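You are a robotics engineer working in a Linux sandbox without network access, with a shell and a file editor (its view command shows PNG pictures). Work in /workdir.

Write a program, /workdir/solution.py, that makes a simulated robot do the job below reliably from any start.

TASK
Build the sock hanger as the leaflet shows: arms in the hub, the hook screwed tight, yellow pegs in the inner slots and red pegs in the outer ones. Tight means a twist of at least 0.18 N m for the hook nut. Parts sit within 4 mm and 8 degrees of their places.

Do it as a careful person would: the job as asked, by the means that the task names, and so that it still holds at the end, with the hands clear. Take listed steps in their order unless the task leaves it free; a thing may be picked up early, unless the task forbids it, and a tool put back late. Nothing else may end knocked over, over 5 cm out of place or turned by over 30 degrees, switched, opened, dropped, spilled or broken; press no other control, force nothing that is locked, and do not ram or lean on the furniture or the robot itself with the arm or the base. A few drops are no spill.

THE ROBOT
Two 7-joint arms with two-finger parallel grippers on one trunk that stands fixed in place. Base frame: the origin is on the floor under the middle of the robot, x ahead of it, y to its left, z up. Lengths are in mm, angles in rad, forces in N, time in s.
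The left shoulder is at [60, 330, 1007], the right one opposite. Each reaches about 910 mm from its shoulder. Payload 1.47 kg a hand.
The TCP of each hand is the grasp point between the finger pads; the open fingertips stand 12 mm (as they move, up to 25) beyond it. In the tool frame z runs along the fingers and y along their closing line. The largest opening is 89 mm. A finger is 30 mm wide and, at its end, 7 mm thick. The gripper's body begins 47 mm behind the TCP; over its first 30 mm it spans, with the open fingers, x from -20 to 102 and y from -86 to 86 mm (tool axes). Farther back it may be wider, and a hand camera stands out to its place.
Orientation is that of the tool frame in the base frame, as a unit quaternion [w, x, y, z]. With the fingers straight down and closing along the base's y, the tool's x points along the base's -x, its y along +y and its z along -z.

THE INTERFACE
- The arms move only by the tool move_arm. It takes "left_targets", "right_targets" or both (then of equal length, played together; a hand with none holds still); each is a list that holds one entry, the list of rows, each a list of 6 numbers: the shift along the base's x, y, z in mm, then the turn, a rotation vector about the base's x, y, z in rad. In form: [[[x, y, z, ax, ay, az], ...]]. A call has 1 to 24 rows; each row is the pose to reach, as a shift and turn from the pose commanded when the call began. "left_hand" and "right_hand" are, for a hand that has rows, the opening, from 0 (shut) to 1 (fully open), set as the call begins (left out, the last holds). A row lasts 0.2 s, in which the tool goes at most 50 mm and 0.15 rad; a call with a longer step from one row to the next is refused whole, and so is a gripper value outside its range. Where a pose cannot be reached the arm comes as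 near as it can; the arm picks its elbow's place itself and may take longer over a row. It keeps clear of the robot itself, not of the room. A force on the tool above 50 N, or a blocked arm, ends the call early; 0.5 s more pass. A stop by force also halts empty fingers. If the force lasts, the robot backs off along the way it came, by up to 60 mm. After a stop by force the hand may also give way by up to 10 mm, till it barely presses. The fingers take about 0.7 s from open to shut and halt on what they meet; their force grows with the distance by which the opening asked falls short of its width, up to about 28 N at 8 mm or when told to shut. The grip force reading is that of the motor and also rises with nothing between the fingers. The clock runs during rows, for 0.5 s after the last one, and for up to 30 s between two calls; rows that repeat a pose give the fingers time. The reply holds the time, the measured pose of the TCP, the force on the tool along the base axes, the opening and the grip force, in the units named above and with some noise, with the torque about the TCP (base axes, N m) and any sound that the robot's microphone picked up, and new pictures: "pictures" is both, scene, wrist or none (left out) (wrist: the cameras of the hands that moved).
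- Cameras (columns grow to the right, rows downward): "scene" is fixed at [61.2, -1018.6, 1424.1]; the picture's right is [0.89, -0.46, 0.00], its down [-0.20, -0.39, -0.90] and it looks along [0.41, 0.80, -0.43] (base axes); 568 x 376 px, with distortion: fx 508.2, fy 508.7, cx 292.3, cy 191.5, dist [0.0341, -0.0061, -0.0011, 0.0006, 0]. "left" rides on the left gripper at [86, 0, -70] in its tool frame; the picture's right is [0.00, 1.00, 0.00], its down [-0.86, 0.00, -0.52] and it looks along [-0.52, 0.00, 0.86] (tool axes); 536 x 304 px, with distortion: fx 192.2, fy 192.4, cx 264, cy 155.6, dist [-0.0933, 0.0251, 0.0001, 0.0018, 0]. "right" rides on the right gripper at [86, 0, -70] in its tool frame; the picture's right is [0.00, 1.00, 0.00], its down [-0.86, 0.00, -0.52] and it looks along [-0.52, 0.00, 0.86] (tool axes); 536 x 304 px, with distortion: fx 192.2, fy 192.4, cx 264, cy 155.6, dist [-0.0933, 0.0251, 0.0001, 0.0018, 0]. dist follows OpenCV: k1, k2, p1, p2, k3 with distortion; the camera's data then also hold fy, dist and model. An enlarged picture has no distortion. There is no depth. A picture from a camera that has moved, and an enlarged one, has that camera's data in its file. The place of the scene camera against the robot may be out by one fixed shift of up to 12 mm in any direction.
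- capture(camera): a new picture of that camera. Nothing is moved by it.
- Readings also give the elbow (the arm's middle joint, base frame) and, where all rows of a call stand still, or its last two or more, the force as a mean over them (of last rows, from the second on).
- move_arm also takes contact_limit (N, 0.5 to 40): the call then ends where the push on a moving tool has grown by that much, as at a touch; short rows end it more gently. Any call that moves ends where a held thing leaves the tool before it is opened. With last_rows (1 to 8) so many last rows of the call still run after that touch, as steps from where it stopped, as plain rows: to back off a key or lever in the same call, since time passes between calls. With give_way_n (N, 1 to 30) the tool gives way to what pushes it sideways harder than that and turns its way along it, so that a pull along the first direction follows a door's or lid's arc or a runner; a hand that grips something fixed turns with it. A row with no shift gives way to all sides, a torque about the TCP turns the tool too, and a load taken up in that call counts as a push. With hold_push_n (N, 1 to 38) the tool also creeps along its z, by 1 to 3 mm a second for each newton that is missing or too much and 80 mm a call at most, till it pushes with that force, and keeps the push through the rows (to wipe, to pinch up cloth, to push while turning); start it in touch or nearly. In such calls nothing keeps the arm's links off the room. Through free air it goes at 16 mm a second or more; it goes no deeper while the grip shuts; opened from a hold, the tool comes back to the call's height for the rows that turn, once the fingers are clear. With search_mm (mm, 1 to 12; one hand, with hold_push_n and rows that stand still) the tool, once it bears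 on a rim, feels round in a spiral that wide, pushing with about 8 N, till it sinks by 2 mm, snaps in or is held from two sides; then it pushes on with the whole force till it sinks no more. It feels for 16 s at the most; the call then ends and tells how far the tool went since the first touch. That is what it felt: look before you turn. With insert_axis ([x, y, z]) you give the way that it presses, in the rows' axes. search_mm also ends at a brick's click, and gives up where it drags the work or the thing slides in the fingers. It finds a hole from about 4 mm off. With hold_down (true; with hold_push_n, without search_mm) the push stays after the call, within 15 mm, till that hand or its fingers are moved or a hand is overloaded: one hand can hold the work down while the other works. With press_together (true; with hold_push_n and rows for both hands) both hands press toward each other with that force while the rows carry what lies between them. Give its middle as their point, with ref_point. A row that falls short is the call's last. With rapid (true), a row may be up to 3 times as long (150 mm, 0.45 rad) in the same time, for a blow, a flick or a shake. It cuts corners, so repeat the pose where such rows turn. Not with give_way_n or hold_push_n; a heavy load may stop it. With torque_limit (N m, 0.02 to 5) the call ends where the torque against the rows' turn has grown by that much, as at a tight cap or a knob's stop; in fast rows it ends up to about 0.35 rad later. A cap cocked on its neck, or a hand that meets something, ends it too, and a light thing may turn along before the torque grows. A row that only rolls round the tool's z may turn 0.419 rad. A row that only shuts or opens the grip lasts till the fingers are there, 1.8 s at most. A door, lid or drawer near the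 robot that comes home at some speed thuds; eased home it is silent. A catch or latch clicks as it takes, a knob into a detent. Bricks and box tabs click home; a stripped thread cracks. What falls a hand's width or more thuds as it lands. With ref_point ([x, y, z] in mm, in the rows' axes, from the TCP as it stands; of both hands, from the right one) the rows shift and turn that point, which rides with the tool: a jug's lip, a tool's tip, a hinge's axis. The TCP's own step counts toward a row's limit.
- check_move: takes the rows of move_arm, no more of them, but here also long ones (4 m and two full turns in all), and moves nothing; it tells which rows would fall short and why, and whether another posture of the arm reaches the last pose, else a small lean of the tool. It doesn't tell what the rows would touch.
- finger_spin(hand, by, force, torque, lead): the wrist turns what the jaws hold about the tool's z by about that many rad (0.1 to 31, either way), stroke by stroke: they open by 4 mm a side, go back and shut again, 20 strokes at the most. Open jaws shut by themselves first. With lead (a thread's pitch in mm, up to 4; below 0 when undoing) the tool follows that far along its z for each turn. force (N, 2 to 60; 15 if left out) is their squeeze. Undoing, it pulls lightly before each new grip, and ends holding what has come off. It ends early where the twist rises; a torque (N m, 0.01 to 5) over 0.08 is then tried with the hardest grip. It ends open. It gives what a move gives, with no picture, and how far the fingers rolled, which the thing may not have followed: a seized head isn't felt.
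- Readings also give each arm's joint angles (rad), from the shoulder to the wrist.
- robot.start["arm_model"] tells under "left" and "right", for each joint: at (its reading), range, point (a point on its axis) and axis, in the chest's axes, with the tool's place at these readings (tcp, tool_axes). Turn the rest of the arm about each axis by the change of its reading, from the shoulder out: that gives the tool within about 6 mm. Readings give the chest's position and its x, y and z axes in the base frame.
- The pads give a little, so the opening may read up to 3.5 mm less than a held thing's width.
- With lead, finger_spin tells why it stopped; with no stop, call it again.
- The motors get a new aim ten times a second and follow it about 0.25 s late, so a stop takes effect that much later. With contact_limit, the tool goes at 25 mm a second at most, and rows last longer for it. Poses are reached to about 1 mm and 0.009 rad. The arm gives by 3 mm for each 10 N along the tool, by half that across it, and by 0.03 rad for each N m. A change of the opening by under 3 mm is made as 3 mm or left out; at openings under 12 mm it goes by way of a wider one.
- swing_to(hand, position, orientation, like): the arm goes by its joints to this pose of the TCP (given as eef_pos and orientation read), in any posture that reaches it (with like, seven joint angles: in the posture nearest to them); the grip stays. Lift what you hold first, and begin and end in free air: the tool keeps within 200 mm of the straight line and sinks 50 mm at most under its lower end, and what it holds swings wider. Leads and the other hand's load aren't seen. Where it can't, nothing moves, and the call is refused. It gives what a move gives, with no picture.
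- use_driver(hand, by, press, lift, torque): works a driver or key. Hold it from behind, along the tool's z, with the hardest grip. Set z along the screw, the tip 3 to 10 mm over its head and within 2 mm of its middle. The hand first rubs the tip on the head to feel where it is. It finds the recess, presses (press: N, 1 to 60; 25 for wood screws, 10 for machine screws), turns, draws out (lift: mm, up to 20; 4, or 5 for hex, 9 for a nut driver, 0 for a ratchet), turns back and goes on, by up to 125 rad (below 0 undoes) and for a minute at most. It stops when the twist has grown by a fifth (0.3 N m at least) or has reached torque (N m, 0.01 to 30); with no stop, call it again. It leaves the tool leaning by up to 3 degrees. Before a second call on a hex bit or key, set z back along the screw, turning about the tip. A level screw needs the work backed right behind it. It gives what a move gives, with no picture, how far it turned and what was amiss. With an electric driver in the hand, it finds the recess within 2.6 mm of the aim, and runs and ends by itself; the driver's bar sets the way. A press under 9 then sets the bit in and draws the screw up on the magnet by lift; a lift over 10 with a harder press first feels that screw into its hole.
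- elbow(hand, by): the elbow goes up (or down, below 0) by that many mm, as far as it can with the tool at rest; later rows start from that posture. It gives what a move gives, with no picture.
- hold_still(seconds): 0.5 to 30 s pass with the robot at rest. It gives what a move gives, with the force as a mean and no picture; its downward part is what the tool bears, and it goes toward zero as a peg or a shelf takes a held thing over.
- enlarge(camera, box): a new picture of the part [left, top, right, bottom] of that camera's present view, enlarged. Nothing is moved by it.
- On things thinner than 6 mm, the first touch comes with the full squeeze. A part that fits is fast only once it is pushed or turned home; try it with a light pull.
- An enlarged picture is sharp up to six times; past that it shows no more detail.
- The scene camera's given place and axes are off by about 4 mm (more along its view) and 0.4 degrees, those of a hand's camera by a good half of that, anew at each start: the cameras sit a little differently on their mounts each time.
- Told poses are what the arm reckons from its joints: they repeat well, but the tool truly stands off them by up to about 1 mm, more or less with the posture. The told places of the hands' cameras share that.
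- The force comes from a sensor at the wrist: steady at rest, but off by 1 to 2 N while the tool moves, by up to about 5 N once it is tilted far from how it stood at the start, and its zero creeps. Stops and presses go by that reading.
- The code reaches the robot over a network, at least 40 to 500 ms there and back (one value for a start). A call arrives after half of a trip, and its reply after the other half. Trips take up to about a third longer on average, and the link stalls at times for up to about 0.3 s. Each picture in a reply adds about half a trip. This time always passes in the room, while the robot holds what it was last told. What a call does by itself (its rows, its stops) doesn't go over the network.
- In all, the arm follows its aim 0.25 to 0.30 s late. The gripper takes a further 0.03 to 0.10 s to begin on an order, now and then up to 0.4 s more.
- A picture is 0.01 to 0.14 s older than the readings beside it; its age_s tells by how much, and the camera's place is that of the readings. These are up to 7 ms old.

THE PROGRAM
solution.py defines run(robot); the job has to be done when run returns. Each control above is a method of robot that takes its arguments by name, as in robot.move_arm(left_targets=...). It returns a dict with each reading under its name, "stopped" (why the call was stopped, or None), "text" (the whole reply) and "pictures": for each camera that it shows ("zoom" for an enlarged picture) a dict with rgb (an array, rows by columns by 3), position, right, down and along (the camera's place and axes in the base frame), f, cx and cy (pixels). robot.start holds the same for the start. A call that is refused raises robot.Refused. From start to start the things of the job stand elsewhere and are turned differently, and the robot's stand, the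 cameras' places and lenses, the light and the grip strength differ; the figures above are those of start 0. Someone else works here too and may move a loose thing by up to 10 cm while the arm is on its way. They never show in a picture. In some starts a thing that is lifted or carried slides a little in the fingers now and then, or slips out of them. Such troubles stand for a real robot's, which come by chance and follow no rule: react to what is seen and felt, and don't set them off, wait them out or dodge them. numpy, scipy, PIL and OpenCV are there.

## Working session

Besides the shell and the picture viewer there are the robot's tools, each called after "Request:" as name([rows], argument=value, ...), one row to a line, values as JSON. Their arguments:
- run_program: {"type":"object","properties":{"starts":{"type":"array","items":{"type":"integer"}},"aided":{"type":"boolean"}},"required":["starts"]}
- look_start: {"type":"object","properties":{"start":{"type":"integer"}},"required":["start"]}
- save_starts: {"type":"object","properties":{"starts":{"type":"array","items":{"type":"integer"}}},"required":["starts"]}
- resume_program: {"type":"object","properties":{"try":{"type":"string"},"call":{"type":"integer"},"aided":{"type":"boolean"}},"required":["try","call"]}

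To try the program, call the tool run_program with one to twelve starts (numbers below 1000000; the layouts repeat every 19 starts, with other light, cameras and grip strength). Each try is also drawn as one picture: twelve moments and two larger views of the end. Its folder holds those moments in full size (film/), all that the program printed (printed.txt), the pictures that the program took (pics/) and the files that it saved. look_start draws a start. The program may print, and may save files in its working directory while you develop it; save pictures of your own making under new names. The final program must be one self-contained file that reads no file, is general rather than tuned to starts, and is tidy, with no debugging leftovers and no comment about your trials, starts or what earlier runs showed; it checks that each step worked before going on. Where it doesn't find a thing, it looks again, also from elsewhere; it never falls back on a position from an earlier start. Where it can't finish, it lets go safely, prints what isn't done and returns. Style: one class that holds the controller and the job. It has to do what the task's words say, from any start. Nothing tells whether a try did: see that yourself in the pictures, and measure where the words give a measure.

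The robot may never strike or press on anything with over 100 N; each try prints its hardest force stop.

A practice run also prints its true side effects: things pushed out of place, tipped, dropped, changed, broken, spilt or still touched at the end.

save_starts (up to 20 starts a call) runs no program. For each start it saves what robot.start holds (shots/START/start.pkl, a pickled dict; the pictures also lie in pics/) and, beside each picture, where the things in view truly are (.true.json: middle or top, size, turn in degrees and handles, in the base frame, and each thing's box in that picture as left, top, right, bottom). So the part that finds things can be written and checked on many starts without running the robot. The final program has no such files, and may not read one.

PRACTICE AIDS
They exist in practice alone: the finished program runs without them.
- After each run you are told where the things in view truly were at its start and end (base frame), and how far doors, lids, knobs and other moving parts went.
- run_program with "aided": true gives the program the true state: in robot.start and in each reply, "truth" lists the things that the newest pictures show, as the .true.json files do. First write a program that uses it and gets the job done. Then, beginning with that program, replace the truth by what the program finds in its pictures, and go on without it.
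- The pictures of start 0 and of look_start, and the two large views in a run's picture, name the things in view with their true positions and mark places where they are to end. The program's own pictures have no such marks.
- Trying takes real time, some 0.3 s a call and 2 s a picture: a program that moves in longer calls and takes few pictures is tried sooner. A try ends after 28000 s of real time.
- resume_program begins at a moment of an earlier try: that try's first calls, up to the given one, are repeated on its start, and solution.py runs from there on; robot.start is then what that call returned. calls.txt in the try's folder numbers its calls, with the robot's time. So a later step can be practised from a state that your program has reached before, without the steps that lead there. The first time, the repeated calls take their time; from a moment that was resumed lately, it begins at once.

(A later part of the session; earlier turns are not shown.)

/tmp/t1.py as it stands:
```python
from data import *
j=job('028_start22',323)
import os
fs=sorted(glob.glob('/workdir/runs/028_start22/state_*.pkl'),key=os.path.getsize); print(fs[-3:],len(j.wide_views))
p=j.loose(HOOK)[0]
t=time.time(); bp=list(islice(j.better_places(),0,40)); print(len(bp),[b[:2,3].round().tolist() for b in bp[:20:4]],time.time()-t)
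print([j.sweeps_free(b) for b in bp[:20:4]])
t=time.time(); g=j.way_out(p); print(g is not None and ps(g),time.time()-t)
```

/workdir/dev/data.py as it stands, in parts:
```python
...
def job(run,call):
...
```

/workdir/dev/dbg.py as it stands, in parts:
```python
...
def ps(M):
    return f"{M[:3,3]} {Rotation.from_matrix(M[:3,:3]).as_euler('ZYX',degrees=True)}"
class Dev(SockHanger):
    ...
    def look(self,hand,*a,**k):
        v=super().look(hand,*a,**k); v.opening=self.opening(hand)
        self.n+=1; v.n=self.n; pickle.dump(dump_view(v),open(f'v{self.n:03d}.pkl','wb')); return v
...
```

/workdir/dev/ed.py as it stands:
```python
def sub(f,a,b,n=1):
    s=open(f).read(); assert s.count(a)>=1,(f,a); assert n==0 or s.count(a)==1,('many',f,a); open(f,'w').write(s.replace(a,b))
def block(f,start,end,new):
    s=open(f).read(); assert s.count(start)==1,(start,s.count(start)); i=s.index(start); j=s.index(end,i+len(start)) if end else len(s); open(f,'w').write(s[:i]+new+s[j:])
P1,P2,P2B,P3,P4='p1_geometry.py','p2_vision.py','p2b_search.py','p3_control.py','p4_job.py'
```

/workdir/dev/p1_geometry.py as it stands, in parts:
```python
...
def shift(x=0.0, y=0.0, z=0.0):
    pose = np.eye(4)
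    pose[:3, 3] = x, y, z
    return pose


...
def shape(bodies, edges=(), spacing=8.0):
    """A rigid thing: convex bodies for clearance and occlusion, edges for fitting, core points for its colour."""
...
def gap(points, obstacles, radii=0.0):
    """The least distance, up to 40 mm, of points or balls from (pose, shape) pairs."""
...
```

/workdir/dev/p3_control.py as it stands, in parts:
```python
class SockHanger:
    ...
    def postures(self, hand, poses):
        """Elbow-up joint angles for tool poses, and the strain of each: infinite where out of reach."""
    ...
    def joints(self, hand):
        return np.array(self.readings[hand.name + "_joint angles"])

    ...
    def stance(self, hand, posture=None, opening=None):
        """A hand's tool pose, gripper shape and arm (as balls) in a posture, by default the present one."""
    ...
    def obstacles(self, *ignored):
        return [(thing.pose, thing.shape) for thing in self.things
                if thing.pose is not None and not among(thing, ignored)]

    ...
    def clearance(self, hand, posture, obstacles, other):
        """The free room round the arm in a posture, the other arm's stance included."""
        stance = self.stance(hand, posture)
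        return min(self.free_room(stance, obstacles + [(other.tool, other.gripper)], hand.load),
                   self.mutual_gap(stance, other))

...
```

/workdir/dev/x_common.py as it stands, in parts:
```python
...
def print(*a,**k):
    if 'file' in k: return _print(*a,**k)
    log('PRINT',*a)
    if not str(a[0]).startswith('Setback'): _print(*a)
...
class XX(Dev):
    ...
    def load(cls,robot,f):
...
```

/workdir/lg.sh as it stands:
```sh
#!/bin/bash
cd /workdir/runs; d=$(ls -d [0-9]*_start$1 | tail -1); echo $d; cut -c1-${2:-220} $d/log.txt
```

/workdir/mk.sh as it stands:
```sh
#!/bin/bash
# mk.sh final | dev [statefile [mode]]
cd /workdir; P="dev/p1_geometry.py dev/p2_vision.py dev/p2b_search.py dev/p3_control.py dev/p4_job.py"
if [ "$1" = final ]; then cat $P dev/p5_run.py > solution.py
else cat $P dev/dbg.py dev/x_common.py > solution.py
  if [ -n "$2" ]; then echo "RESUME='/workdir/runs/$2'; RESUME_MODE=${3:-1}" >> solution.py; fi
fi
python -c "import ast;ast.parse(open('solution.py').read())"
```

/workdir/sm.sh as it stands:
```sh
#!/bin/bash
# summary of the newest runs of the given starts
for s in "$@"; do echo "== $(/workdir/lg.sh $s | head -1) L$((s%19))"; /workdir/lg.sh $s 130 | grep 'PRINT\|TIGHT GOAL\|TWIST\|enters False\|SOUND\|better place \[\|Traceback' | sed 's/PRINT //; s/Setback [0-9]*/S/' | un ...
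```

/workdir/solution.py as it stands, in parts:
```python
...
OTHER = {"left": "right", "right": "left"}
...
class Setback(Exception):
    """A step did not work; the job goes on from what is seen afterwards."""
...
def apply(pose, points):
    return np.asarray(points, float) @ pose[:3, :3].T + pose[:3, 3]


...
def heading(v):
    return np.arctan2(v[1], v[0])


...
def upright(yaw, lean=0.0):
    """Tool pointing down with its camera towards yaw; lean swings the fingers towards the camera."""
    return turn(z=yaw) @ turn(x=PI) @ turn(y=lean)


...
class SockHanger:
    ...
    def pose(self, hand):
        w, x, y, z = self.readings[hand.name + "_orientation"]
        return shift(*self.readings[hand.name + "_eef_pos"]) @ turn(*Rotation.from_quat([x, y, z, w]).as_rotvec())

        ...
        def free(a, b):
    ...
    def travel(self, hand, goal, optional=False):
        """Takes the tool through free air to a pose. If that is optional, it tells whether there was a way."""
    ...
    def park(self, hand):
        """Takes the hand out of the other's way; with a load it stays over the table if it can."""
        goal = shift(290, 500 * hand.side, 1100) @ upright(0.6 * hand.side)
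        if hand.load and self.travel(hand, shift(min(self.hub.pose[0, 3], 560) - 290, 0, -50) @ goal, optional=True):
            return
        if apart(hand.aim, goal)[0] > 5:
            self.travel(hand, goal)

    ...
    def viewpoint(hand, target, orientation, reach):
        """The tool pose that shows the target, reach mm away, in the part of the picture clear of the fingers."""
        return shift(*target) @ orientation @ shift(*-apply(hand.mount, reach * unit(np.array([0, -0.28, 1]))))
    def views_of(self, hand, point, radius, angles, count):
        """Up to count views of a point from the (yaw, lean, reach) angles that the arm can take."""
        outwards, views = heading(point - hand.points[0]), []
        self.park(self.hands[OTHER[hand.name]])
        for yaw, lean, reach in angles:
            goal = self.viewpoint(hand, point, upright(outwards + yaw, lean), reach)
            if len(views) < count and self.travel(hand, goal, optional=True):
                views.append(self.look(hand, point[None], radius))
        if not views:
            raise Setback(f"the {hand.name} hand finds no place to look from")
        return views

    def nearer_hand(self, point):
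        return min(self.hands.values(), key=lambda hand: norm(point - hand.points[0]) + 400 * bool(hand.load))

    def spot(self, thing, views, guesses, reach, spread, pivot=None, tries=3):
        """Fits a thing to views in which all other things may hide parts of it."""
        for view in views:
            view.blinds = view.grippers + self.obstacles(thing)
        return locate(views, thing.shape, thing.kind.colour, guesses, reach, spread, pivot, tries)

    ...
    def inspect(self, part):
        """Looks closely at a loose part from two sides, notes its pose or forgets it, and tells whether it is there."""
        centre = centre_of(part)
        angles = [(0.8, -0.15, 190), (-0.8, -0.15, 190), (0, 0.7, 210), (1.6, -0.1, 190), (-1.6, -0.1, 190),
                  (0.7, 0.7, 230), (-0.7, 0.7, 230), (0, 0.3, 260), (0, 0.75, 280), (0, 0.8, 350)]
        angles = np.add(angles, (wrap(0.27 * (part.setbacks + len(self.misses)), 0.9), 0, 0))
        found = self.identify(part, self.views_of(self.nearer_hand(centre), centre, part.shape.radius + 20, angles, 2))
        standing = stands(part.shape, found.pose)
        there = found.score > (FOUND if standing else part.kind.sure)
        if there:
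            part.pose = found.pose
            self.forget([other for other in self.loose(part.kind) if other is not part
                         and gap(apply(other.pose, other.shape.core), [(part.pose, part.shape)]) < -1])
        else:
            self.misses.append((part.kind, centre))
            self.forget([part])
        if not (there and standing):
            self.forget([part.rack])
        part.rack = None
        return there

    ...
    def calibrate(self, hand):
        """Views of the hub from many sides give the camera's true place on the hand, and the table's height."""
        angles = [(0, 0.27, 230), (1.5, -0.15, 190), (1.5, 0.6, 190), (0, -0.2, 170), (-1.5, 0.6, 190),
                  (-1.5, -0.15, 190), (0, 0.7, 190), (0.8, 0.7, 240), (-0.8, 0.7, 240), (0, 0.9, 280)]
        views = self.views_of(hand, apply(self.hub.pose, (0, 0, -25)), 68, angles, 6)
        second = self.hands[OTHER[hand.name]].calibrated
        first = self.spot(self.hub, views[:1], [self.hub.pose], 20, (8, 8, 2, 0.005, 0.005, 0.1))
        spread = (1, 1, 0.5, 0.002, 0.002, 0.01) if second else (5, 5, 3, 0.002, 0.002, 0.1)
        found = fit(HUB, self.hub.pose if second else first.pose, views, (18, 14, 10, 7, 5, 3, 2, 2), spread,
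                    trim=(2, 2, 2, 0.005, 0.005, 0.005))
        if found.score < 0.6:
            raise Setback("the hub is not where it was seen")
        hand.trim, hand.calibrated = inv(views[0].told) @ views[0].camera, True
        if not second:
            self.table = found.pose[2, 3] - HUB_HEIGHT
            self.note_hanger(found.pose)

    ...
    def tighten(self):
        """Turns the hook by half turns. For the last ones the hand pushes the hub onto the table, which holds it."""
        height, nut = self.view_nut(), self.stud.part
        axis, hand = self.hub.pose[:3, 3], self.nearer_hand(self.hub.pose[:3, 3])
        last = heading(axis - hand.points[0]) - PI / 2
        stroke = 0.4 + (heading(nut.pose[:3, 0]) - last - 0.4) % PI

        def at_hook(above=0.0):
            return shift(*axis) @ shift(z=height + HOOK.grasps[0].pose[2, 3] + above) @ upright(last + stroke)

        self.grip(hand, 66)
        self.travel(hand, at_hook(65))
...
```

```bash
cd /workdir/dev; echo $PYTHONPATH; PYTHONPATH=.:$PYTHONPATH python /tmp/t1.py
```

```text
['/workdir/runs/028_start22/state_274.pkl', '/workdir/runs/028_start22/state_65.pkl', '/workdir/runs/028_start22/state_87.pkl'] 4
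38 [[517.0, 236.0], [562.0, 236.0], [517.0, 206.0], [532.0, 206.0], [607.0, 221.0]] 0.3262202739715576
[np.True_, np.True_, np.True_, np.True_, np.True_]
[516.51 235.97 843.93] [71.55  0.    0.  ] 3.669304609298706
```

```bash
cd /workdir/dev; cat > /tmp/e3.py <<'E'
from ed import *
block(P4,'''    def views_of(self, hand,''','''    def spot(''','''    def views_of(self, hands, point, radius, angles, count):
        """Up to count views of a point from (yaw, lean, reach) angles, by the first of the hands that can take any."""
        for hand in hands:
            outwards, views = heading(point - hand.points[0]), []
            self.park(self.hands[OTHER[hand.name]])
            for yaw, lean, reach in angles:
                goal = self.viewpoint(hand, point, upright(outwards + yaw, lean), reach)
                if len(views) < count and self.travel(hand, goal, optional=True):
                    views.append(self.look(hand, point[None], radius))
            if views:
                return views
        raise Setback("there is no place to look from")

    def hands_near(self, point):
        """Both hands, first the one that is nearer to the point or free."""
        return sorted(self.hands.values(), key=lambda hand: norm(point - hand.points[0]) + 400 * bool(hand.load))

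''')
sub(P4,"self.nearer_hand(centre)","self.hands_near(centre)",0)
sub(P4,"self.nearer_hand(self.hub.pose[:3, 3])","self.hands_near(self.hub.pose[:3, 3])[0]")
sub(P4,"views = self.views_of(hand, apply(self.hub.pose, (0, 0, -25))","views = self.views_of([hand], apply(self.hub.pose, (0, 0, -25))")
E
PYTHONPATH=. python /tmp/e3.py; grep -n 'nearer_hand\|views_of' p*.py dbg.py x_common.py; cd ..; ./mk.sh dev 028_start27/state_301.pkl 0; tail -2 solution.py
```

```text
p4_job.py:1:    def views_of(self, hands, point, radius, angles, count):
p4_job.py:64:        found = self.identify(part, self.views_of(self.hands_near(centre), centre, part.shape.radius + 20, angles, 2))
p4_job.py:150:        views = self.views_of(self.hands_near(centre), centre, 135, angles, count)
p4_job.py:174:        views = self.views_of([hand], apply(self.hub.pose, (0, 0, -25)), 68, angles, 6)
RESUME=None
RESUME='/workdir/runs/028_start27/state_301.pkl'; RESUME_MODE=0
```

Request:
resume_program(try="028_start27", call=301)

```text
start 27: the program ran to its end; ended at 1416 s after 546 calls; force stops 0; side effects: none; picture: runs/029_start27/film.png
truly, at the start (base frame, mm): sock hanger hub middle [629.0, 149.0, 798.0], turned -152.0 degrees; hanger arm middle [441.0, 321.0, 753.0], turned -30.0 degrees; hanger peg middle [433.0, -268.0, 784.0], turned -83.0 degrees; hanger peg middle [421.0, -165.0, 784.0], turned -83.0 degrees; hanger arm middle [464.0, 524.0, 754.0], turned 115.0 degrees; hanger peg middle [514.0, -311.0, 784.0], turned -83.0 degrees; hanger peg middle [439.0, -319.0, 784.0], turned -83.0 degrees; hanger arm middle [590.0, 518.0, 755.0], turned 38.0 degrees; hanger peg middle [502.0, -207.0, 784.0], turned -83.0 degrees; hanger peg middle [508.0, -259.0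, 784.0], turned -83.0 degrees; hanger arm middle [660.0, 336.0, 750.0], turned 135.0 degrees; hanger peg middle [427.0, -216.0, 784.0], turned -83.0 degrees; hanger peg middle [495.0, -156.0, 784.0], turned -83.0 degrees; hook nut middle [552.0, -66.0, 756.0], turned 110.0 degrees; hanger peg board middle [520.0, -231.0, 758.0], turned -83.0 degrees; sock hanger leaflet middle [845.0, 113.0, 873.0], turned -91.0 degrees
truly, at the end (base frame, mm): sock hanger hub middle [493.0, 125.0, 798.0], turned -152.0 degrees; hanger arm middle [458.0, 189.0, 835.0], turned 118.0 degrees; hanger peg middle [430.0, 92.0, 821.0], turned -151.0 degrees; hanger peg middle [594.0, 180.0, 821.0], turned 29.0 degrees; hanger arm middle [429.0, 91.0, 835.0], turned -152.0 degrees; hanger peg middle [528.0, 63.0, 821.0], turned -61.0 degrees; hanger peg middle [391.0, 70.0, 821.0], turned -152.0 degrees; hanger arm middle [528.0, 61.0, 835.0], turned -61.0 degrees; hanger peg middle [459.0, 188.0, 821.0], turned 119.0 degrees; hanger peg middle [549.0, 24.0, 821.0], turned 119.0 degrees; hanger arm middle [557.0, 160.0, 835.0], turned 28.0 degrees; hanger peg middle [556.0, 159.0, 821.0], turned 28.0 degrees; hanger peg middle [438.0, 227.0, 821.0], turned 119.0 degrees; hook nut middle [493.0, 125.0, 887.0], turned 24.0 degrees; hanger arm board middle [517.0, 447.0, 748.0], turned -83.0 degrees
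The sock hanger is built.
```

```bash
cd /workdir; ./sm.sh 27; ./lg.sh 27 170 | head -24; ./mk.sh dev 028_start22/state_323.pkl 1; head -12 runs/028_start27/log.txt | cut -c1-200
```

```text
== 029_start27 L8
  1   TWIST 0.29 5
  1 The sock hanger is built.
029_start27
STOCK call 301
    loc view_hanger None v[95, 96] s=0.86 n=1089 d=[ 0.3  0.4 -0.2] [0.2 0.1 0.1]
    loc audit teal v[95, 96] s=0.92 n=271 d=[0.4 0.2 0.7] [-0.1  2.3  0. ]
    loc audit teal v[95, 96] s=0.94 n=293 d=[-0.6  0.6 -0.8] [-1.6 -0.4 -0.1]
    loc audit teal v[95, 96] s=0.47 n=297 d=[-2.   2.1 -0.1] [-0.4 -2.2  1.2]
    loc audit teal v[95, 96] s=0.13 n=250 d=[ 3.2  2.  -5.7] [-0.4 -0.  -1.1]
    loc inspect teal v[97, 98] s=0.89 n=326 d=[-3.6  0.7 10.4] [ -1.6 -11.2  -1. ]
    loc inspect teal v[97, 98] s=0.89 n=326 d=[-0. -0.  0.] [-0. -0. -0.]
STEP call 314 t 518.6 mounted 2 hub [492.29 122.96 844.84] [27.15  0.    0.  ]
    loc inspect teal v[99, 100] s=0.93 n=325 d=[ 0.  -0.3  0.7] [ 0.1 -0.2 -0.1]
    loc inspect teal v[99, 100] s=0.93 n=325 d=[ 0. -0. -0.] [ 0. -0. -0.]
  plan arm [('right', [52.0, 0.0, 15.0], [0.0, 0.0, -1.0], 0.1, 0.0), ('right', [52.0, 0.0, 15.0], [0.0, 0.0, -1.0], 0.1, 0.0)] 0.2s call 320
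    loc seize teal v[101] s=0.87 n=143 d=[ 1.3  0.1 -2.9] [-0.2  0.3 -0.1]
    loc seize teal v[102] s=0.77 n=125 d=[-0.7 -0.3  0.6] [-0.4 -0.3  0.2]
    loc check_load teal v[103] s=0.80 n=126 d=[-0.  -0.1 -0.2] [-0.   0.  -0.1]
    loc check_load teal v[103] s=0.71 n=122 d=[-0.  -0.1 -0.4] [-0.3  0.  -0.1]
  plan arm [('right', [52.0, -0.0, 14.0], [-0.0, -0.0, -1.0], 0.0, 0.0), ('right', [52.0, -0.0, 14.0], [-0.0, -0.0, -1.0], 0.0, 0.0)] 0.0s call 334
    loc check_load teal v[104] s=0.84 n=126 d=[0.4 0.2 0.5] [ 0. -0.  0.]
    loc check_load teal v[104] s=0.69 n=122 d=[-0.2 -0.1 -0.2] [-0.2 -0.   0. ]
    loc check_load teal v[105] s=0.81 n=126 d=[-0.1 -0.1 -0.1] [-0.1  0.1 -0.1]
    loc check_load teal v[105] s=0.67 n=122 d=[-0.3 -0.2 -0.5] [-0.3  0.1 -0. ]
    loc sight None v[106] s=0.76 n=326 d=[ 0.4 -0.6 -0.5] [0.3 0.  0.3]
  enters True dz -0.5 [ 0.2 -0.5 -0.2]
    loc view_hanger None v[13] s=0.90 n=277 d=[ 2.2 -3.1 -2.2] [0.2 0.  1.8]
    loc calibrate white v[14] s=0.89 n=260 d=[-1.1 -0.2 -4.9] [ 0.2 -0.2  0.1]
PRINT Setback 1: the hub is not where it was seen
STOCK call 55
    loc view_hanger None v[20] s=0.18 n=274 d=[-6.4 11.7 -0. ] [-0.  -0.   1.3]
    loc view_hanger None v[20] s=0.88 n=290 d=[-17.4 -17.8  -2.2] [ 0.2 -0.  -0.4]
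    loc view_hanger None v[20] s=0.88 n=290 d=[ 0.   0.  -2.2] [ 0.2 -0.   0. ]
    loc audit teal v[20] s=0.15 n=117 d=[ 0.5 -0.   0.6] [0.  0.3 0.1]
    loc audit teal v[20] s=0.18 n=156 d=[ 1.  -0.3  0.8] [ 1.   0.8 -1.2]
    loc audit teal v[20] s=0.10 n=157 d=[0.7 1.5 2. ] [0.  0.  0.1]
    loc audit teal v[20] s=0.19 n=153 d=[1.  0.1 1.4] [-0.2  0.1  0.5]
    loc view_hanger None v[33] s=0.90 n=278 d=[ 0.1  0.2 -1.9] [0.1 0.  0.1]
```

Request:
resume_program(try="028_start22", call=323)

```text
start 22: the program ran to its end; ended at 1623 s after 500 calls; force stops 0; side effects: none; picture: runs/030_start22/film.png
truly, at the start (base frame, mm): sock hanger hub middle [727.0, 146.0, 798.0], turned 71.0 degrees; hanger arm middle [571.0, 517.0, 755.0], turned -65.0 degrees; hanger peg middle [540.0, -125.0, 784.0], turned -89.0 degrees; hanger peg middle [538.0, -21.0, 784.0], turned -89.0 degrees; hanger arm middle [579.0, 374.0, 757.0], turned -81.0 degrees; hanger peg middle [616.0, -175.0, 784.0], turned -89.0 degrees; hanger peg middle [541.0, -177.0, 784.0], turned -89.0 degrees; hanger arm middle [698.0, 404.0, 756.0], turned -43.0 degrees; hanger peg middle [614.0, -71.0, 784.0], turned -89.0 degrees; hanger peg middle [615.0, -123.0, 784.0], turned -89.0 degrees; hanger arm middle [720.0, 529.0, 755.0], turned 136.0 degrees; hanger peg middle [539.0, -73.0, 784.0], turned -89.0 degrees; hanger peg middle [613.0, -19.0, 784.0], turned -89.0 degrees; hook nut middle [739.0, -47.0, 771.0], turned -2.0 degrees; hanger peg board middle [630.0, -97.0, 758.0], turned -89.0 degrees
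truly, at the end (base frame, mm): sock hanger hub middle [514.0, 235.0, 798.0], turned 72.0 degrees; hanger arm middle [491.0, 166.0, 835.0], turned -108.0 degrees; hanger peg middle [581.0, 212.0, 821.0], turned -18.0 degrees; hanger peg middle [623.0, 198.0, 821.0], turned -18.0 degrees; hanger arm middle [537.0, 304.0, 835.0], turned 72.0 degrees; hanger peg middle [491.0, 167.0, 821.0], turned -107.0 degrees; hanger peg middle [549.0, 345.0, 821.0], turned -108.0 degrees; hanger arm middle [445.0, 258.0, 835.0], turned 162.0 degrees; hanger peg middle [536.0, 303.0, 821.0], turned 72.0 degrees; hanger peg middle [477.0, 125.0, 821.0], turned -108.0 degrees; hanger arm middle [583.0, 212.0, 835.0], turned -18.0 degrees; hanger peg middle [446.0, 257.0, 821.0], turned 161.0 degrees; hanger peg middle [403.0, 271.0, 821.0], turned -18.0 degrees; hook nut middle [514.0, 235.0, 887.0], turned 67.0 degrees
The sock hanger is built.
```

```bash
cd /workdir; ./sm.sh 22; rm -rf runs/023_* runs/024_*/v*.pkl; ./mk.sh dev; echo "INJECT=(0.04,2,11)" >> solution.py
```

```text
== 030_start22 L3
  1 better place [516.51 235.97 843.93] [71.55  0.    0.  ] [14.47]
  1 S: there is no way to bring the hook nut to its place
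  1   TWIST 0.26 5
  1 S: the yellow peg is not seen in its place
  1 The sock hanger is built.
```

Request:
run_program(starts=[29,30,31,32,34,35,37,39])

```text
start 29: the program ran to its end; ended at 449 s after 272 calls; force stops 0; side effects: sh arm1 is still touched; picture: runs/031_start29/film.png
truly, at the start (base frame, mm): sock hanger hub middle [645.0, 235.0, 798.0], turned -169.0 degrees; hanger arm middle [416.0, 449.0, 755.0], turned 62.0 degrees; hanger peg middle [440.0, -122.0, 784.0], turned -89.0 degrees; hanger peg middle [438.0, -18.0, 784.0], turned -89.0 degrees; hanger arm middle [591.0, 447.0, 755.0], turned -18.0 degrees; hanger peg middle [516.0, -173.0, 784.0], turned -89.0 degrees; hanger peg middle [441.0, -174.0, 784.0], turned -89.0 degrees; hanger arm middle [604.0, 362.0, 755.0], turned -9.0 degrees; hanger peg middle [514.0, -69.0, 784.0], turned -89.0 degrees; hanger peg middle [515.0, -121.0, 784.0], turned -89.0 degrees; hanger arm middle [606.0, 541.0, 755.0], turned -137.0 degrees; hanger peg middle [439.0, -70.0, 784.0], turned -89.0 degrees; hanger peg middle [513.0, -17.0, 784.0], turned -89.0 degrees; hook nut middle [619.0, -224.0, 768.0], turned -30.0 degrees; hanger peg board middle [529.0, -95.0, 758.0], turned -89.0 degrees; yellow plug middle [724.0, -167.0, 754.0], turned -90.0 degrees
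truly, at the end (base frame, mm): sock hanger hub middle [586.0, 189.0, 798.0], turned -169.0 degrees; hanger arm middle [573.0, 261.0, 833.0], turned 101.0 degrees; hanger peg middle [440.0, -122.0, 784.0], turned -89.0 degrees; hanger peg middle [438.0, -18.0, 784.0], turned -89.0 degrees; hanger arm middle [586.0, 351.0, 807.0], turned -124.0 degrees; hanger peg middle [516.0, -173.0, 784.0], turned -89.0 degrees; hanger peg middle [441.0, -174.0, 784.0], turned -89.0 degrees; hanger arm middle [658.0, 203.0, 833.0], turned 11.0 degrees; hanger peg middle [514.0, -69.0, 784.0], turned -89.0 degrees; hanger peg middle [515.0, -121.0, 784.0], turned -89.0 degrees; hanger arm middle [514.0, 176.0, 833.0], turned -169.0 degrees; hanger peg middle [439.0, -70.0, 784.0], turned -89.0 degrees; hanger peg middle [513.0, -17.0, 784.0], turned -89.0 degrees; hook nut middle [619.0, -224.0, 768.0], turned -30.0 degrees; hanger arm board middle [530.0, 475.0, 748.0], turned -90.0 degrees; green plug middle [724.0, 507.0, 754.0], turned -90.0 degrees
Clearing away: there is no place to put the arm down
Not done: 1 x arm not mounted, 1 x hook nut not mounted, 4 x yellow peg not mounted, 4 x red peg not mounted, hook nut not tight

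start 30: the program ran to its end; ended at 1551 s after 837 calls; force stops 0; side effects: none; picture: runs/031_start30/film.png
truly, at the start (base frame, mm): sock hanger hub middle [550.0, 109.0, 798.0], turned 149.0 degrees; hanger arm middle [350.0, 507.0, 753.0], turned 179.0 degrees; hanger peg middle [364.0, -177.0, 784.0], turned -90.0 degrees; hanger peg middle [365.0, -73.0, 784.0], turned -90.0 degrees; hanger arm middle [430.0, 367.0, 756.0], turned -99.0 degrees; hanger peg middle [439.0, -229.0, 784.0], turned -90.0 degrees; hanger peg middle [364.0, -229.0, 784.0], turned -90.0 degrees; hanger arm middle [490.0, 543.0, 755.0], turned -10.0 degrees; hanger peg middle [440.0, -125.0, 784.0], turned -90.0 degrees; hanger peg middle [439.0, -177.0, 784.0], turned -90.0 degrees; hanger arm middle [529.0, 376.0, 756.0], turned -169.0 degrees; hanger peg middle [365.0, -125.0, 784.0], turned -90.0 degrees; hanger peg middle [440.0, -73.0, 784.0], turned -90.0 degrees; hook nut middle [539.0, -94.0, 773.0], turned -76.0 degrees; hanger peg board middle [454.0, -152.0, 758.0], turned -90.0 degrees; red plug middle [674.0, -293.0, 754.0], turned -90.0 degrees
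truly, at the end (base frame, mm): sock hanger hub middle [547.0, 103.0, 798.0], turned 134.0 degrees; hanger arm middle [598.0, 50.0, 835.0], turned -47.0 degrees; hanger peg middle [597.0, 52.0, 821.0], turned -46.0 degrees; hanger peg middle [627.0, 20.0, 821.0], turned -46.0 degrees; hanger arm middle [600.0, 154.0, 835.0], turned 44.0 degrees; hanger peg middle [498.0, 155.0, 821.0], turned 134.0 degrees; hanger peg middle [631.0, 184.0, 821.0], turned 44.0 degrees; hanger arm middle [495.0, 53.0, 835.0], turned -136.0 degrees; hanger peg middle [599.0, 153.0, 821.0], turned 45.0 degrees; hanger peg middle [467.0, 187.0, 821.0], turned 134.0 degrees; hanger arm middle [497.0, 156.0, 835.0], turned 134.0 degrees; hanger peg middle [496.0, 54.0, 821.0], turned -134.0 degrees; hanger peg middle [464.0, 24.0, 821.0], turned -136.0 degrees; hook nut middle [547.0, 103.0, 887.0], turned 41.0 degrees; hanger arm board middle [461.0, 447.0, 748.0], turned -89.0 degrees
The sock hanger is built.

start 31: the program ran to its end; ended at 1359 s after 703 calls; force stops 0; side effects: none; picture: runs/031_start31/film.png
truly, at the start (base frame, mm): sock hanger hub middle [473.0, 255.0, 798.0], turned -44.0 degrees; hanger arm middle [347.0, 570.0, 758.0], turned -81.0 degrees; hanger peg middle [383.0, -167.0, 784.0], turned -83.0 degrees; hanger peg middle [370.0, -64.0, 784.0], turned -83.0 degrees; hanger arm middle [440.0, 610.0, 755.0], turned 98.0 degrees; hanger peg middle [464.0, -209.0, 784.0], turned -83.0 degrees; hanger peg middle [390.0, -218.0, 784.0], turned -83.0 degrees; hanger arm middle [615.0, 395.0, 747.0], turned 47.0 degrees; hanger peg middle [451.0, -105.0, 784.0], turned -83.0 degrees; hanger peg middle [458.0, -157.0, 784.0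], turned -83.0 degrees; hanger arm middle [530.0, 615.0, 755.0], turned -55.0 degrees; hanger peg middle [377.0, -115.0, 784.0], turned -83.0 degrees; hanger peg middle [444.0, -54.0, 784.0], turned -83.0 degrees; hook nut middle [583.0, -115.0, 773.0], turned 15.0 degrees; hanger peg board middle [469.0, -129.0, 758.0], turned -83.0 degrees; yellow plug middle [674.0, -159.0, 754.0], turned -90.0 degrees
truly, at the end (base frame, mm): sock hanger hub middle [477.0, 261.0, 798.0], turned -43.0 degrees; hanger arm middle [423.0, 311.0, 835.0], turned 137.0 degrees; hanger peg middle [424.0, 310.0, 821.0], turned 137.0 degrees; hanger peg middle [392.0, 341.0, 821.0], turned -43.0 degrees; hanger arm middle [427.0, 208.0, 835.0], turned -133.0 degrees; hanger peg middle [525.0, 313.0, 821.0], turned -132.0 degrees; hanger peg middle [555.0, 346.0, 821.0], turned 48.0 degrees; hanger arm middle [526.0, 315.0, 835.0], turned 48.0 degrees; hanger peg middle [428.0, 209.0, 821.0], turned -131.0 degrees; hanger peg middle [397.0, 177.0, 821.0], turned -134.0 degrees; hanger arm middle [530.0, 212.0, 835.0], turned -43.0 degrees; hanger peg middle [529.0, 213.0, 821.0], turned -43.0 degrees; hanger peg middle [561.0, 183.0, 821.0], turned -43.0 degrees; hook nut middle [477.0, 261.0, 887.0], turned 41.0 degrees; hanger arm board middle [467.0, 573.0, 748.0], turned -87.0 degrees
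The sock hanger is built.

start 32: the program ran to its end; ended at 1624 s after 848 calls; force stops 0; side effects: none; picture: runs/031_start32/film.png
truly, at the start (base frame, mm): sock hanger hub middle [468.0, 208.0, 798.0], turned -133.0 degrees; hanger arm middle [322.0, 522.0, 757.0], turned 113.0 degrees; hanger peg middle [331.0, -94.0, 784.0], turned -95.0 degrees; hanger peg middle [340.0, 10.0, 784.0], turned -95.0 degrees; hanger arm middle [397.0, 647.0, 755.0], turned 76.0 degrees; hanger peg middle [401.0, -152.0, 784.0], turned -95.0 degrees; hanger peg middle [326.0, -146.0, 784.0], turned -95.0 degrees; hanger arm middle [448.0, 519.0, 758.0], turned -88.0 degrees; hanger peg middle [410.0, -49.0, 784.0], turned -95.0 degrees; hanger peg middle [405.0, -100.0, 784.0], turned -95.0 degrees; hanger arm middle [509.0, 556.0, 755.0], turned 112.0 degrees; hanger peg middle [335.0, -42.0, 784.0], turned -95.0 degrees; hanger peg middle [414.0, 3.0, 784.0], turned -95.0 degrees; hook nut middle [556.0, 10.0, 773.0], turned 72.0 degrees; hanger peg board middle [423.0, -76.0, 758.0], turned -95.0 degrees; sock hanger leaflet middle [742.0, 206.0, 873.0], turned -90.0 degrees
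truly, at the end (base frame, mm): sock hanger hub middle [468.0, 209.0, 798.0], turned -131.0 degrees; hanger arm middle [413.0, 257.0, 835.0], turned 139.0 degrees; hanger peg middle [414.0, 256.0, 821.0], turned 139.0 degrees; hanger peg middle [393.0, 122.0, 821.0], turned -131.0 degrees; hanger arm middle [523.0, 161.0, 835.0], turned -41.0 degrees; hanger peg middle [515.0, 263.0, 821.0], turned 49.0 degrees; hanger peg middle [555.0, 134.0, 821.0], turned -41.0 degrees; hanger arm middle [516.0, 264.0, 835.0], turned 49.0 degrees; hanger peg middle [422.0, 155.0, 821.0], turned -131.0 degrees; hanger peg middle [381.0, 286.0, 821.0], turned -41.0 degrees; hanger arm middle [421.0, 154.0, 835.0], turned -131.0 degrees; hanger peg middle [522.0, 162.0, 821.0], turned -41.0 degrees; hanger peg middle [543.0, 296.0, 821.0], turned 49.0 degrees; hook nut middle [468.0, 209.0, 887.0], turned 44.0 degrees; hanger arm board middle [426.0, 570.0, 748.0], turned -90.0 degrees
The sock hanger is built.

start 34: the program ran to its end; ended at 1899 s after 941 calls; force stops 0; side effects: none; picture: runs/031_start34/film.png
truly, at the start (base frame, mm): sock hanger hub middle [503.0, 219.0, 798.0], turned -70.0 degrees; hanger arm middle [415.0, 399.0, 753.0], turned -17.0 degrees; hanger peg middle [379.0, -122.0, 784.0], turned -92.0 degrees; hanger peg middle [384.0, -18.0, 784.0], turned -92.0 degrees; hanger arm middle [356.0, 580.0, 755.0], turned 123.0 degrees; hanger peg middle [452.0, -177.0, 784.0], turned -92.0 degrees; hanger peg middle [377.0, -174.0, 784.0], turned -92.0 degrees; hanger arm middle [590.0, 535.0, 755.0], turned 96.0 degrees; hanger peg middle [456.0, -74.0, 784.0], turned -92.0 degrees; hanger peg middle [454.0, -125.0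, 784.0], turned -92.0 degrees; hanger arm middle [526.0, 548.0, 755.0], turned -89.0 degrees; hanger peg middle [381.0, -70.0, 784.0], turned -92.0 degrees; hanger peg middle [458.0, -22.0, 784.0], turned -92.0 degrees; hook nut middle [594.0, 63.0, 756.0], turned 94.0 degrees; hanger peg board middle [470.0, -100.0, 758.0], turned -92.0 degrees; yellow plug middle [674.0, -159.0, 754.0], turned -90.0 degrees
truly, at the end (base frame, mm): sock hanger hub middle [470.0, 220.0, 798.0], turned -69.0 degrees; hanger arm middle [401.0, 195.0, 835.0], turned -159.0 degrees; hanger peg middle [403.0, 195.0, 821.0], turned -160.0 degrees; hanger peg middle [362.0, 179.0, 821.0], turned -159.0 degrees; hanger arm middle [496.0, 152.0, 835.0], turned -69.0 degrees; hanger peg middle [444.0, 287.0, 821.0], turned 111.0 degrees; hanger peg middle [429.0, 328.0, 821.0], turned 113.0 degrees; hanger arm middle [444.0, 289.0, 835.0], turned 111.0 degrees; hanger peg middle [496.0, 153.0, 821.0], turned -69.0 degrees; hanger peg middle [577.0, 261.0, 821.0], turned 21.0 degrees; hanger arm middle [538.0, 246.0, 835.0], turned 21.0 degrees; hanger peg middle [536.0, 246.0, 821.0], turned 21.0 degrees; hanger peg middle [511.0, 112.0, 821.0], turned 111.0 degrees; hook nut middle [470.0, 220.0, 887.0], turned 16.0 degrees; hanger arm board middle [463.0, 518.0, 748.0], turned -89.0 degrees
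The sock hanger is built.

start 35: the program ran to its end; ended at 1599 s after 884 calls; force stops 0; side effects: none; picture: runs/031_start35/film.png
truly, at the start (base frame, mm): sock hanger hub middle [527.0, 149.0, 798.0], turned -70.0 degrees; hanger arm middle [332.0, 352.0, 749.0], turned 97.0 degrees; hanger peg middle [375.0, -198.0, 784.0], turned -97.0 degrees; hanger peg middle [387.0, -95.0, 784.0], turned -97.0 degrees; hanger arm middle [608.0, 367.0, 752.0], turned 6.0 degrees; hanger peg middle [443.0, -258.0, 784.0], turned -97.0 degrees; hanger peg middle [369.0, -250.0, 784.0], turned -97.0 degrees; hanger arm middle [369.0, 516.0, 754.0], turned -159.0 degrees; hanger peg middle [455.0, -155.0, 784.0], turned -97.0 degrees; hanger peg middle [449.0, -207.0, 784.0], turned -97.0 degrees; hanger arm middle [518.0, 386.0, 758.0], turned 93.0 degrees; hanger peg middle [381.0, -146.0, 784.0], turned -97.0 degrees; hanger peg middle [461.0, -103.0, 784.0], turned -97.0 degrees; hook nut middle [576.0, -89.0, 771.0], turned 97.0 degrees; hanger peg board middle [467.0, -182.0, 758.0], turned -97.0 degrees
truly, at the end (base frame, mm): sock hanger hub middle [525.0, 154.0, 798.0], turned -69.0 degrees; hanger arm middle [457.0, 128.0, 835.0], turned -159.0 degrees; hanger peg middle [592.0, 179.0, 821.0], turned 22.0 degrees; hanger peg middle [567.0, 45.0, 821.0], turned 111.0 degrees; hanger arm middle [593.0, 180.0, 835.0], turned 21.0 degrees; hanger peg middle [458.0, 128.0, 821.0], turned 21.0 degrees; hanger peg middle [633.0, 196.0, 821.0], turned 21.0 degrees; hanger arm middle [551.0, 86.0, 835.0], turned -69.0 degrees; hanger peg middle [551.0, 87.0, 821.0], turned -69.0 degrees; hanger peg middle [416.0, 113.0, 821.0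], turned -159.0 degrees; hanger arm middle [499.0, 222.0, 835.0], turned 111.0 degrees; hanger peg middle [499.0, 220.0, 821.0], turned 111.0 degrees; hanger peg middle [484.0, 262.0, 821.0], turned 111.0 degrees; hook nut middle [525.0, 154.0, 887.0], turned 16.0 degrees; hanger arm board middle [469.0, 471.0, 748.0], turned -88.0 degrees
The sock hanger is built.

start 37: the program ran to its end; ended at 1304 s after 758 calls; force stops 0; side effects: none; picture: runs/031_start37/film.png
truly, at the start (base frame, mm): sock hanger hub middle [655.0, 249.0, 798.0], turned -171.0 degrees; hanger arm middle [405.0, 449.0, 750.0], turned 97.0 degrees; hanger peg middle [480.0, -103.0, 784.0], turned -83.0 degrees; hanger peg middle [469.0, 0.0, 784.0], turned -83.0 degrees; hanger arm middle [550.0, 577.0, 755.0], turned -53.0 degrees; hanger peg middle [561.0, -146.0, 784.0], turned -83.0 degrees; hanger peg middle [486.0, -155.0, 784.0], turned -83.0 degrees; hanger arm middle [711.0, 480.0, 752.0], turned 49.0 degrees; hanger peg middle [549.0, -43.0, 784.0], turned -83.0 degrees; hanger peg middle [555.0, -94.0, 784.0], turned -83.0 degrees; hanger arm middle [616.0, 436.0, 756.0], turned -111.0 degrees; hanger peg middle [475.0, -51.0, 784.0], turned -83.0 degrees; hanger peg middle [543.0, 9.0, 784.0], turned -83.0 degrees; hook nut middle [670.0, -104.0, 773.0], turned 172.0 degrees; hanger peg board middle [567.0, -67.0, 758.0], turned -83.0 degrees; yellow plug middle [774.0, -117.0, 754.0], turned -90.0 degrees
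truly, at the end (base frame, mm): sock hanger hub middle [656.0, 250.0, 798.0], turned -170.0 degrees; hanger arm middle [669.0, 178.0, 835.0], turned -80.0 degrees; hanger peg middle [727.0, 262.0, 821.0], turned 10.0 degrees; hanger peg middle [542.0, 231.0, 821.0], turned -170.0 degrees; hanger arm middle [728.0, 263.0, 835.0], turned 10.0 degrees; hanger peg middle [668.0, 180.0, 821.0], turned 100.0 degrees; hanger peg middle [676.0, 137.0, 821.0], turned -80.0 degrees; hanger arm middle [584.0, 238.0, 835.0], turned -170.0 degrees; hanger peg middle [645.0, 321.0, 821.0], turned 100.0 degrees; hanger peg middle [637.0, 364.0, 821.0], turned 102.0 degrees; hanger arm middle [644.0, 322.0, 835.0], turned 100.0 degrees; hanger peg middle [585.0, 238.0, 821.0], turned -170.0 degrees; hanger peg middle [770.0, 269.0, 821.0], turned 10.0 degrees; hook nut middle [656.0, 250.0, 887.0], turned 65.0 degrees
The sock hanger is built.

start 39: the program ran to its end; ended at 1111 s after 688 calls; force stops 0; side effects: none; picture: runs/031_start39/film.png
truly, at the start (base frame, mm): sock hanger hub middle [500.0, 298.0, 798.0], turned 27.0 degrees; hanger arm middle [368.0, 565.0, 758.0], turned -94.0 degrees; hanger peg middle [374.0, -8.0, 784.0], turned -93.0 degrees; hanger peg middle [380.0, 96.0, 784.0], turned -93.0 degrees; hanger arm middle [407.0, 536.0, 758.0], turned -88.0 degrees; hanger peg middle [446.0, -64.0, 784.0], turned -93.0 degrees; hanger peg middle [371.0, -60.0, 784.0], turned -93.0 degrees; hanger arm middle [498.0, 564.0, 755.0], turned -104.0 degrees; hanger peg middle [452.0, 40.0, 784.0], turned -93.0 degrees; hanger peg middle [449.0, -12.0, 784.0], turned -93.0 degrees; hanger arm middle [598.0, 520.0, 752.0], turned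 -34.0 degrees; hanger peg middle [377.0, 44.0, 784.0], turned -93.0 degrees; hanger peg middle [455.0, 92.0, 784.0], turned -93.0 degrees; hook nut middle [588.0, 65.0, 773.0], turned -26.0 degrees; hanger peg board middle [465.0, 13.0, 758.0], turned -93.0 degrees; yellow plug middle [674.0, -67.0, 754.0], turned -90.0 degrees
truly, at the end (base frame, mm): sock hanger hub middle [498.0, 297.0, 798.0], turned 20.0 degrees; hanger arm middle [522.0, 228.0, 835.0], turned -71.0 degrees; hanger peg middle [565.0, 320.0, 821.0], turned 20.0 degrees; hanger peg middle [607.0, 335.0, 821.0], turned 20.0 degrees; hanger arm middle [474.0, 366.0, 835.0], turned 110.0 degrees; hanger peg middle [430.0, 273.0, 821.0], turned -161.0 degrees; hanger peg middle [536.0, 188.0, 821.0], turned -71.0 degrees; hanger arm middle [429.0, 273.0, 835.0], turned -161.0 degrees; hanger peg middle [522.0, 229.0, 821.0], turned -70.0 degrees; hanger peg middle [459.0, 406.0, 821.0], turned 110.0 degrees; hanger arm middle [567.0, 321.0, 835.0], turned 20.0 degrees; hanger peg middle [474.0, 364.0, 821.0], turned -71.0 degrees; hanger peg middle [389.0, 259.0, 821.0], turned -159.0 degrees; hook nut middle [498.0, 297.0, 887.0], turned 15.0 degrees; hanger arm board middle [468.0, 558.0, 748.0], turned -94.0 degrees
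The sock hanger is built.
```

```bash
cd /workdir; N=10 ./sm.sh 29 30 31 32 34 35 37 39 | grep -v 'has slipped\|is built\|thud'; ./lg.sh 29 240 | grep -v 'loc audit' | grep -m1 -B16 -A6 'no free way\|no place to look'
```

```text
== 031_start29 L10
  1 better place [585.52 190.4  844.34] [10.47  0.    0.  ] [6.05]
  1 S: the left hand was stopped on its way: stopped (left hand): the held thing left the tool; the commanded pose is no
 39 S: the left hand has no free way
  1 Clearing away: there is no place to put the arm down
  1 Not done: 1 x arm not mounted, 1 x hook nut not mounted, 4 x yellow peg not mounted, 4 x red peg not mounted, hook nut not t
== 031_start30 L11
  1 INJECTED DROP arm source [586.5  385.61 823.68] [-168.78    2.7   -12.41]
  1 INJECTED DROP arm way [621.81 226.27 900.33] [-178.25    0.25  -90.25]
  1   TWIST 0.26 7
== 031_start31 L12
  1 INJECTED DROP hook nut hover [474.16 256.56 922.95] [46.58 -0.4  -0.02]
  1   TWIST 0.31 7
== 031_start32 L13
  1 INJECTED DROP arm way [491.12 185.98 909.5 ] [112.33   4.75  -0.1 ]
  1   TWIST 0.32 8
  1 INJECTED DROP yellow peg source [ 400.37 -152.22  913.86] [84.95 -1.33  0.19]
== 031_start34 L15
  1 INJECTED DROP arm hover [514.45 223.54 899.43] [20.31  0.02  0.03]
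  1 INJECTED DROP arm source [532.82 231.63 915.84] [21.82 75.09  1.46]
  1 better place [499.55 219.14 844.11] [44.46  0.    0.  ] [0.11]
  1 S: there is no way to bring the hook nut to its place
  1 S: the hook nut is no longer where it was
  1 S: the hook nut has to be looked for
  1 better place [469.39 219.32 844.11] [21.45  0.    0.  ] [1.46]
  1 S: there is no way to bring the hook nut to its place
== 031_start35 L16
  1 INJECTED DROP arm hover [537.96 153.39 899.81] [19.91  0.2   0.33]
  1 S: the hook nut is no longer where it was
  2 S: the hook nut has to be looked for
  1   TWIST 0.3 7
  1 INJECTED DROP yellow peg source [ 443.88 -253.98  911.79] [82.82  1.88 -0.28]
== 031_start37 L18
  1   TWIST 0.31 7
  1 INJECTED DROP yellow peg hover [667.36 179.28 949.2 ] [-80.66   0.04   0.01]
  1 INJECTED DROP yellow peg hover [644.46 322.08 950.06] [-80.84  -0.51   0.16]
  1 S: the left hand was stopped on its way: stopped (left hand): the held thing left the tool; the commanded pose is no
  1 S: the red peg did not come along
== 031_start39 L1
  1 S: the left hand was stopped on its way: stopped (left hand): the held thing left the tool; the commanded pose is no
  1   TWIST 0.3 8
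    loc check_load teal v[64] s=0.61 n=121 d=[-0.4 -0.1 -0.6] [-0.2  0.2  0. ]
    loc sight None v[65] s=0.76 n=326 d=[-0.1 -0.1 -0. ] [0.  0.1 0.1]
  enters True dz -0.0 [-0.1 -0.1 -0.2]
    loc sight None v[66] s=0.68 n=322 d=[ 1.2  0.2 -0.1] [0.1 0.1 0.2]
    loc sight None v[67] s=0.77 n=335 d=[-0.4 -0.1 -0.3] [ 0.   0.1 -0.1]
    loc confirm teal v[68] s=0.85 n=127 d=[-1.2 -0.1 -2.4] [ 0.1 -1.2 -0.2]
  MOUNTED arm [ 1.18 -0.11 -2.42] [-0.23  1.19  0.14]
STEP call 211 t 363.7 mounted 3 hub [585.73 188.88 844.34] [10.73  0.    0.  ]
    loc inspect teal v[69, 70] s=0.84 n=323 d=[ 0.2 -0.  -0.1] [-0.3  0.2  0.1]
    loc inspect teal v[69, 70] s=0.84 n=323 d=[-0. -0.  0.] [0. 0. 0.]
  plan arm [('left', [47.0, 0.0, 18.0], [0.3, 0.0, -0.9], 0.2, 0.0), ('left', [47.0, 0.0, 18.0], [0.3, 0.0, -0.9], 0.9, 0.0)] 0.1s call 221
    loc seize teal v[71] s=0.74 n=143 d=[-0.5 -0.4 -0.7] [-0.   0.2  0. ]
    loc seize teal v[72] s=0.64 n=112 d=[0.1 0.7 0.7] [-0.1 -0.2 -0.2]
    loc check_load teal v[73] s=0.73 n=112 d=[ 0. -0. -0.] [0.  0.  0.1]
    loc check_load teal v[73] s=0.62 n=102 d=[-0.2 -0.3 -0.4] [0.1 0.3 0. ]
  plan arm [('left', [48.0, 0.0, 17.0], [0.3, 0.0, -0.9], 0.0, 0.0), ('left', [48.0, 0.0, 17.0], [0.3, 0.0, -0.9], 0.2, 0.0)] 0.1s call 234
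PRINT Setback 2: the left hand has no free way
STOCK call 234
PRINT Setback 3: the left hand has no free way
STOCK call 235
PRINT Setback 4: the left hand has no free way
STOCK call 236
PRINT Setback 5: the left hand has no free way
```

```bash
cd /workdir/dev; ../lg.sh 29 420 | grep SURVEY;  cat > /tmp/t2.py <<'E'
from data import *
j=job('031_start29',235)
h=j.left; o=j.stance(j.right); q=j.joints(h)
print(ps(j.pose(h)),q,'leaflet',ps(j.leaflet.pose), 'first', ps(job('031_start29',sorted(int(f.split('_')[-1][:-4]) for f in glob.glob('/workdir/runs/031_start29/state_*'))[0]).leaflet.pose))
st=j.stance(h)
pts=np.vstack([apply(st.tool,st.gripper.skin),apply(st.tool@h.load.grip,h.load.shape.skin)])
for t in j.things:
    if t is h.load: continue
    g=gap(pts,[(t.pose,t.shape)]); a=gap(st.balls,[(t.pose,t.shape)],st.radii)
    if min(g,a)<40: print(t.kind and t.kind.name, t is j.leaflet, round(g,1), round(a,1), ps(t.pose))
ob=j.obstacles(h.load)
print('c',j.clearance(h,q,ob,o))
for lift in (.02,.05,.12,.25,.42): print(lift, j.clearance(h,q-lift*np.eye(7)[1],ob,o))
for z in (10,30,70,140):
    p,s=j.postures(h,shift(z=z)@j.pose(h)); print(z,s,j.clearance(h,p[0],ob,o))
E
PYTHONPATH=.:$PYTHONPATH python /tmp/t2.py
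```

```text
SURVEY 37s table 740.3 [('hub', 646, 235, 798), ('arm', 605, 539, 754), ('arm', 591, 447, 754), ('arm', 415, 450, 754), ('arm', 604, 362, 754), ('yel', 513, -70, 784), ('yel', 516, -176, 784), ('yel', 441, -68, 784), ('yel', 441, -124, 784), ('red', 513, -17, 784), ('red', 514, -120, 784), ('red', 441, -173, 784), ('red', 438, -20, 784), ('hoo', 622, -226, 770)]
[590.5 358.  835.3] [  56.49   11.14 -179.88] [-0.09  0.45 -0.02  1.82  0.18  1.01  0.77] leaflet [740. 225. 740.] [0. 0. 0.] first [740. 225. 740.] [0. 0. 0.]
arm False 15.5 40.0 [583.79 201.99 843.92] [100.67   1.76  -0.54]
c 15.467190795783107
0.02 7.332673406476442
0.05 -2.491389367724949
0.12 12.823859515313416
0.25 40.0
0.42 40.0
10 [0.] 7.0642643376002745
30 [0.] -2.0342134642276726
70 [0.] 23.92656269441227
140 [0.] 40.0
```

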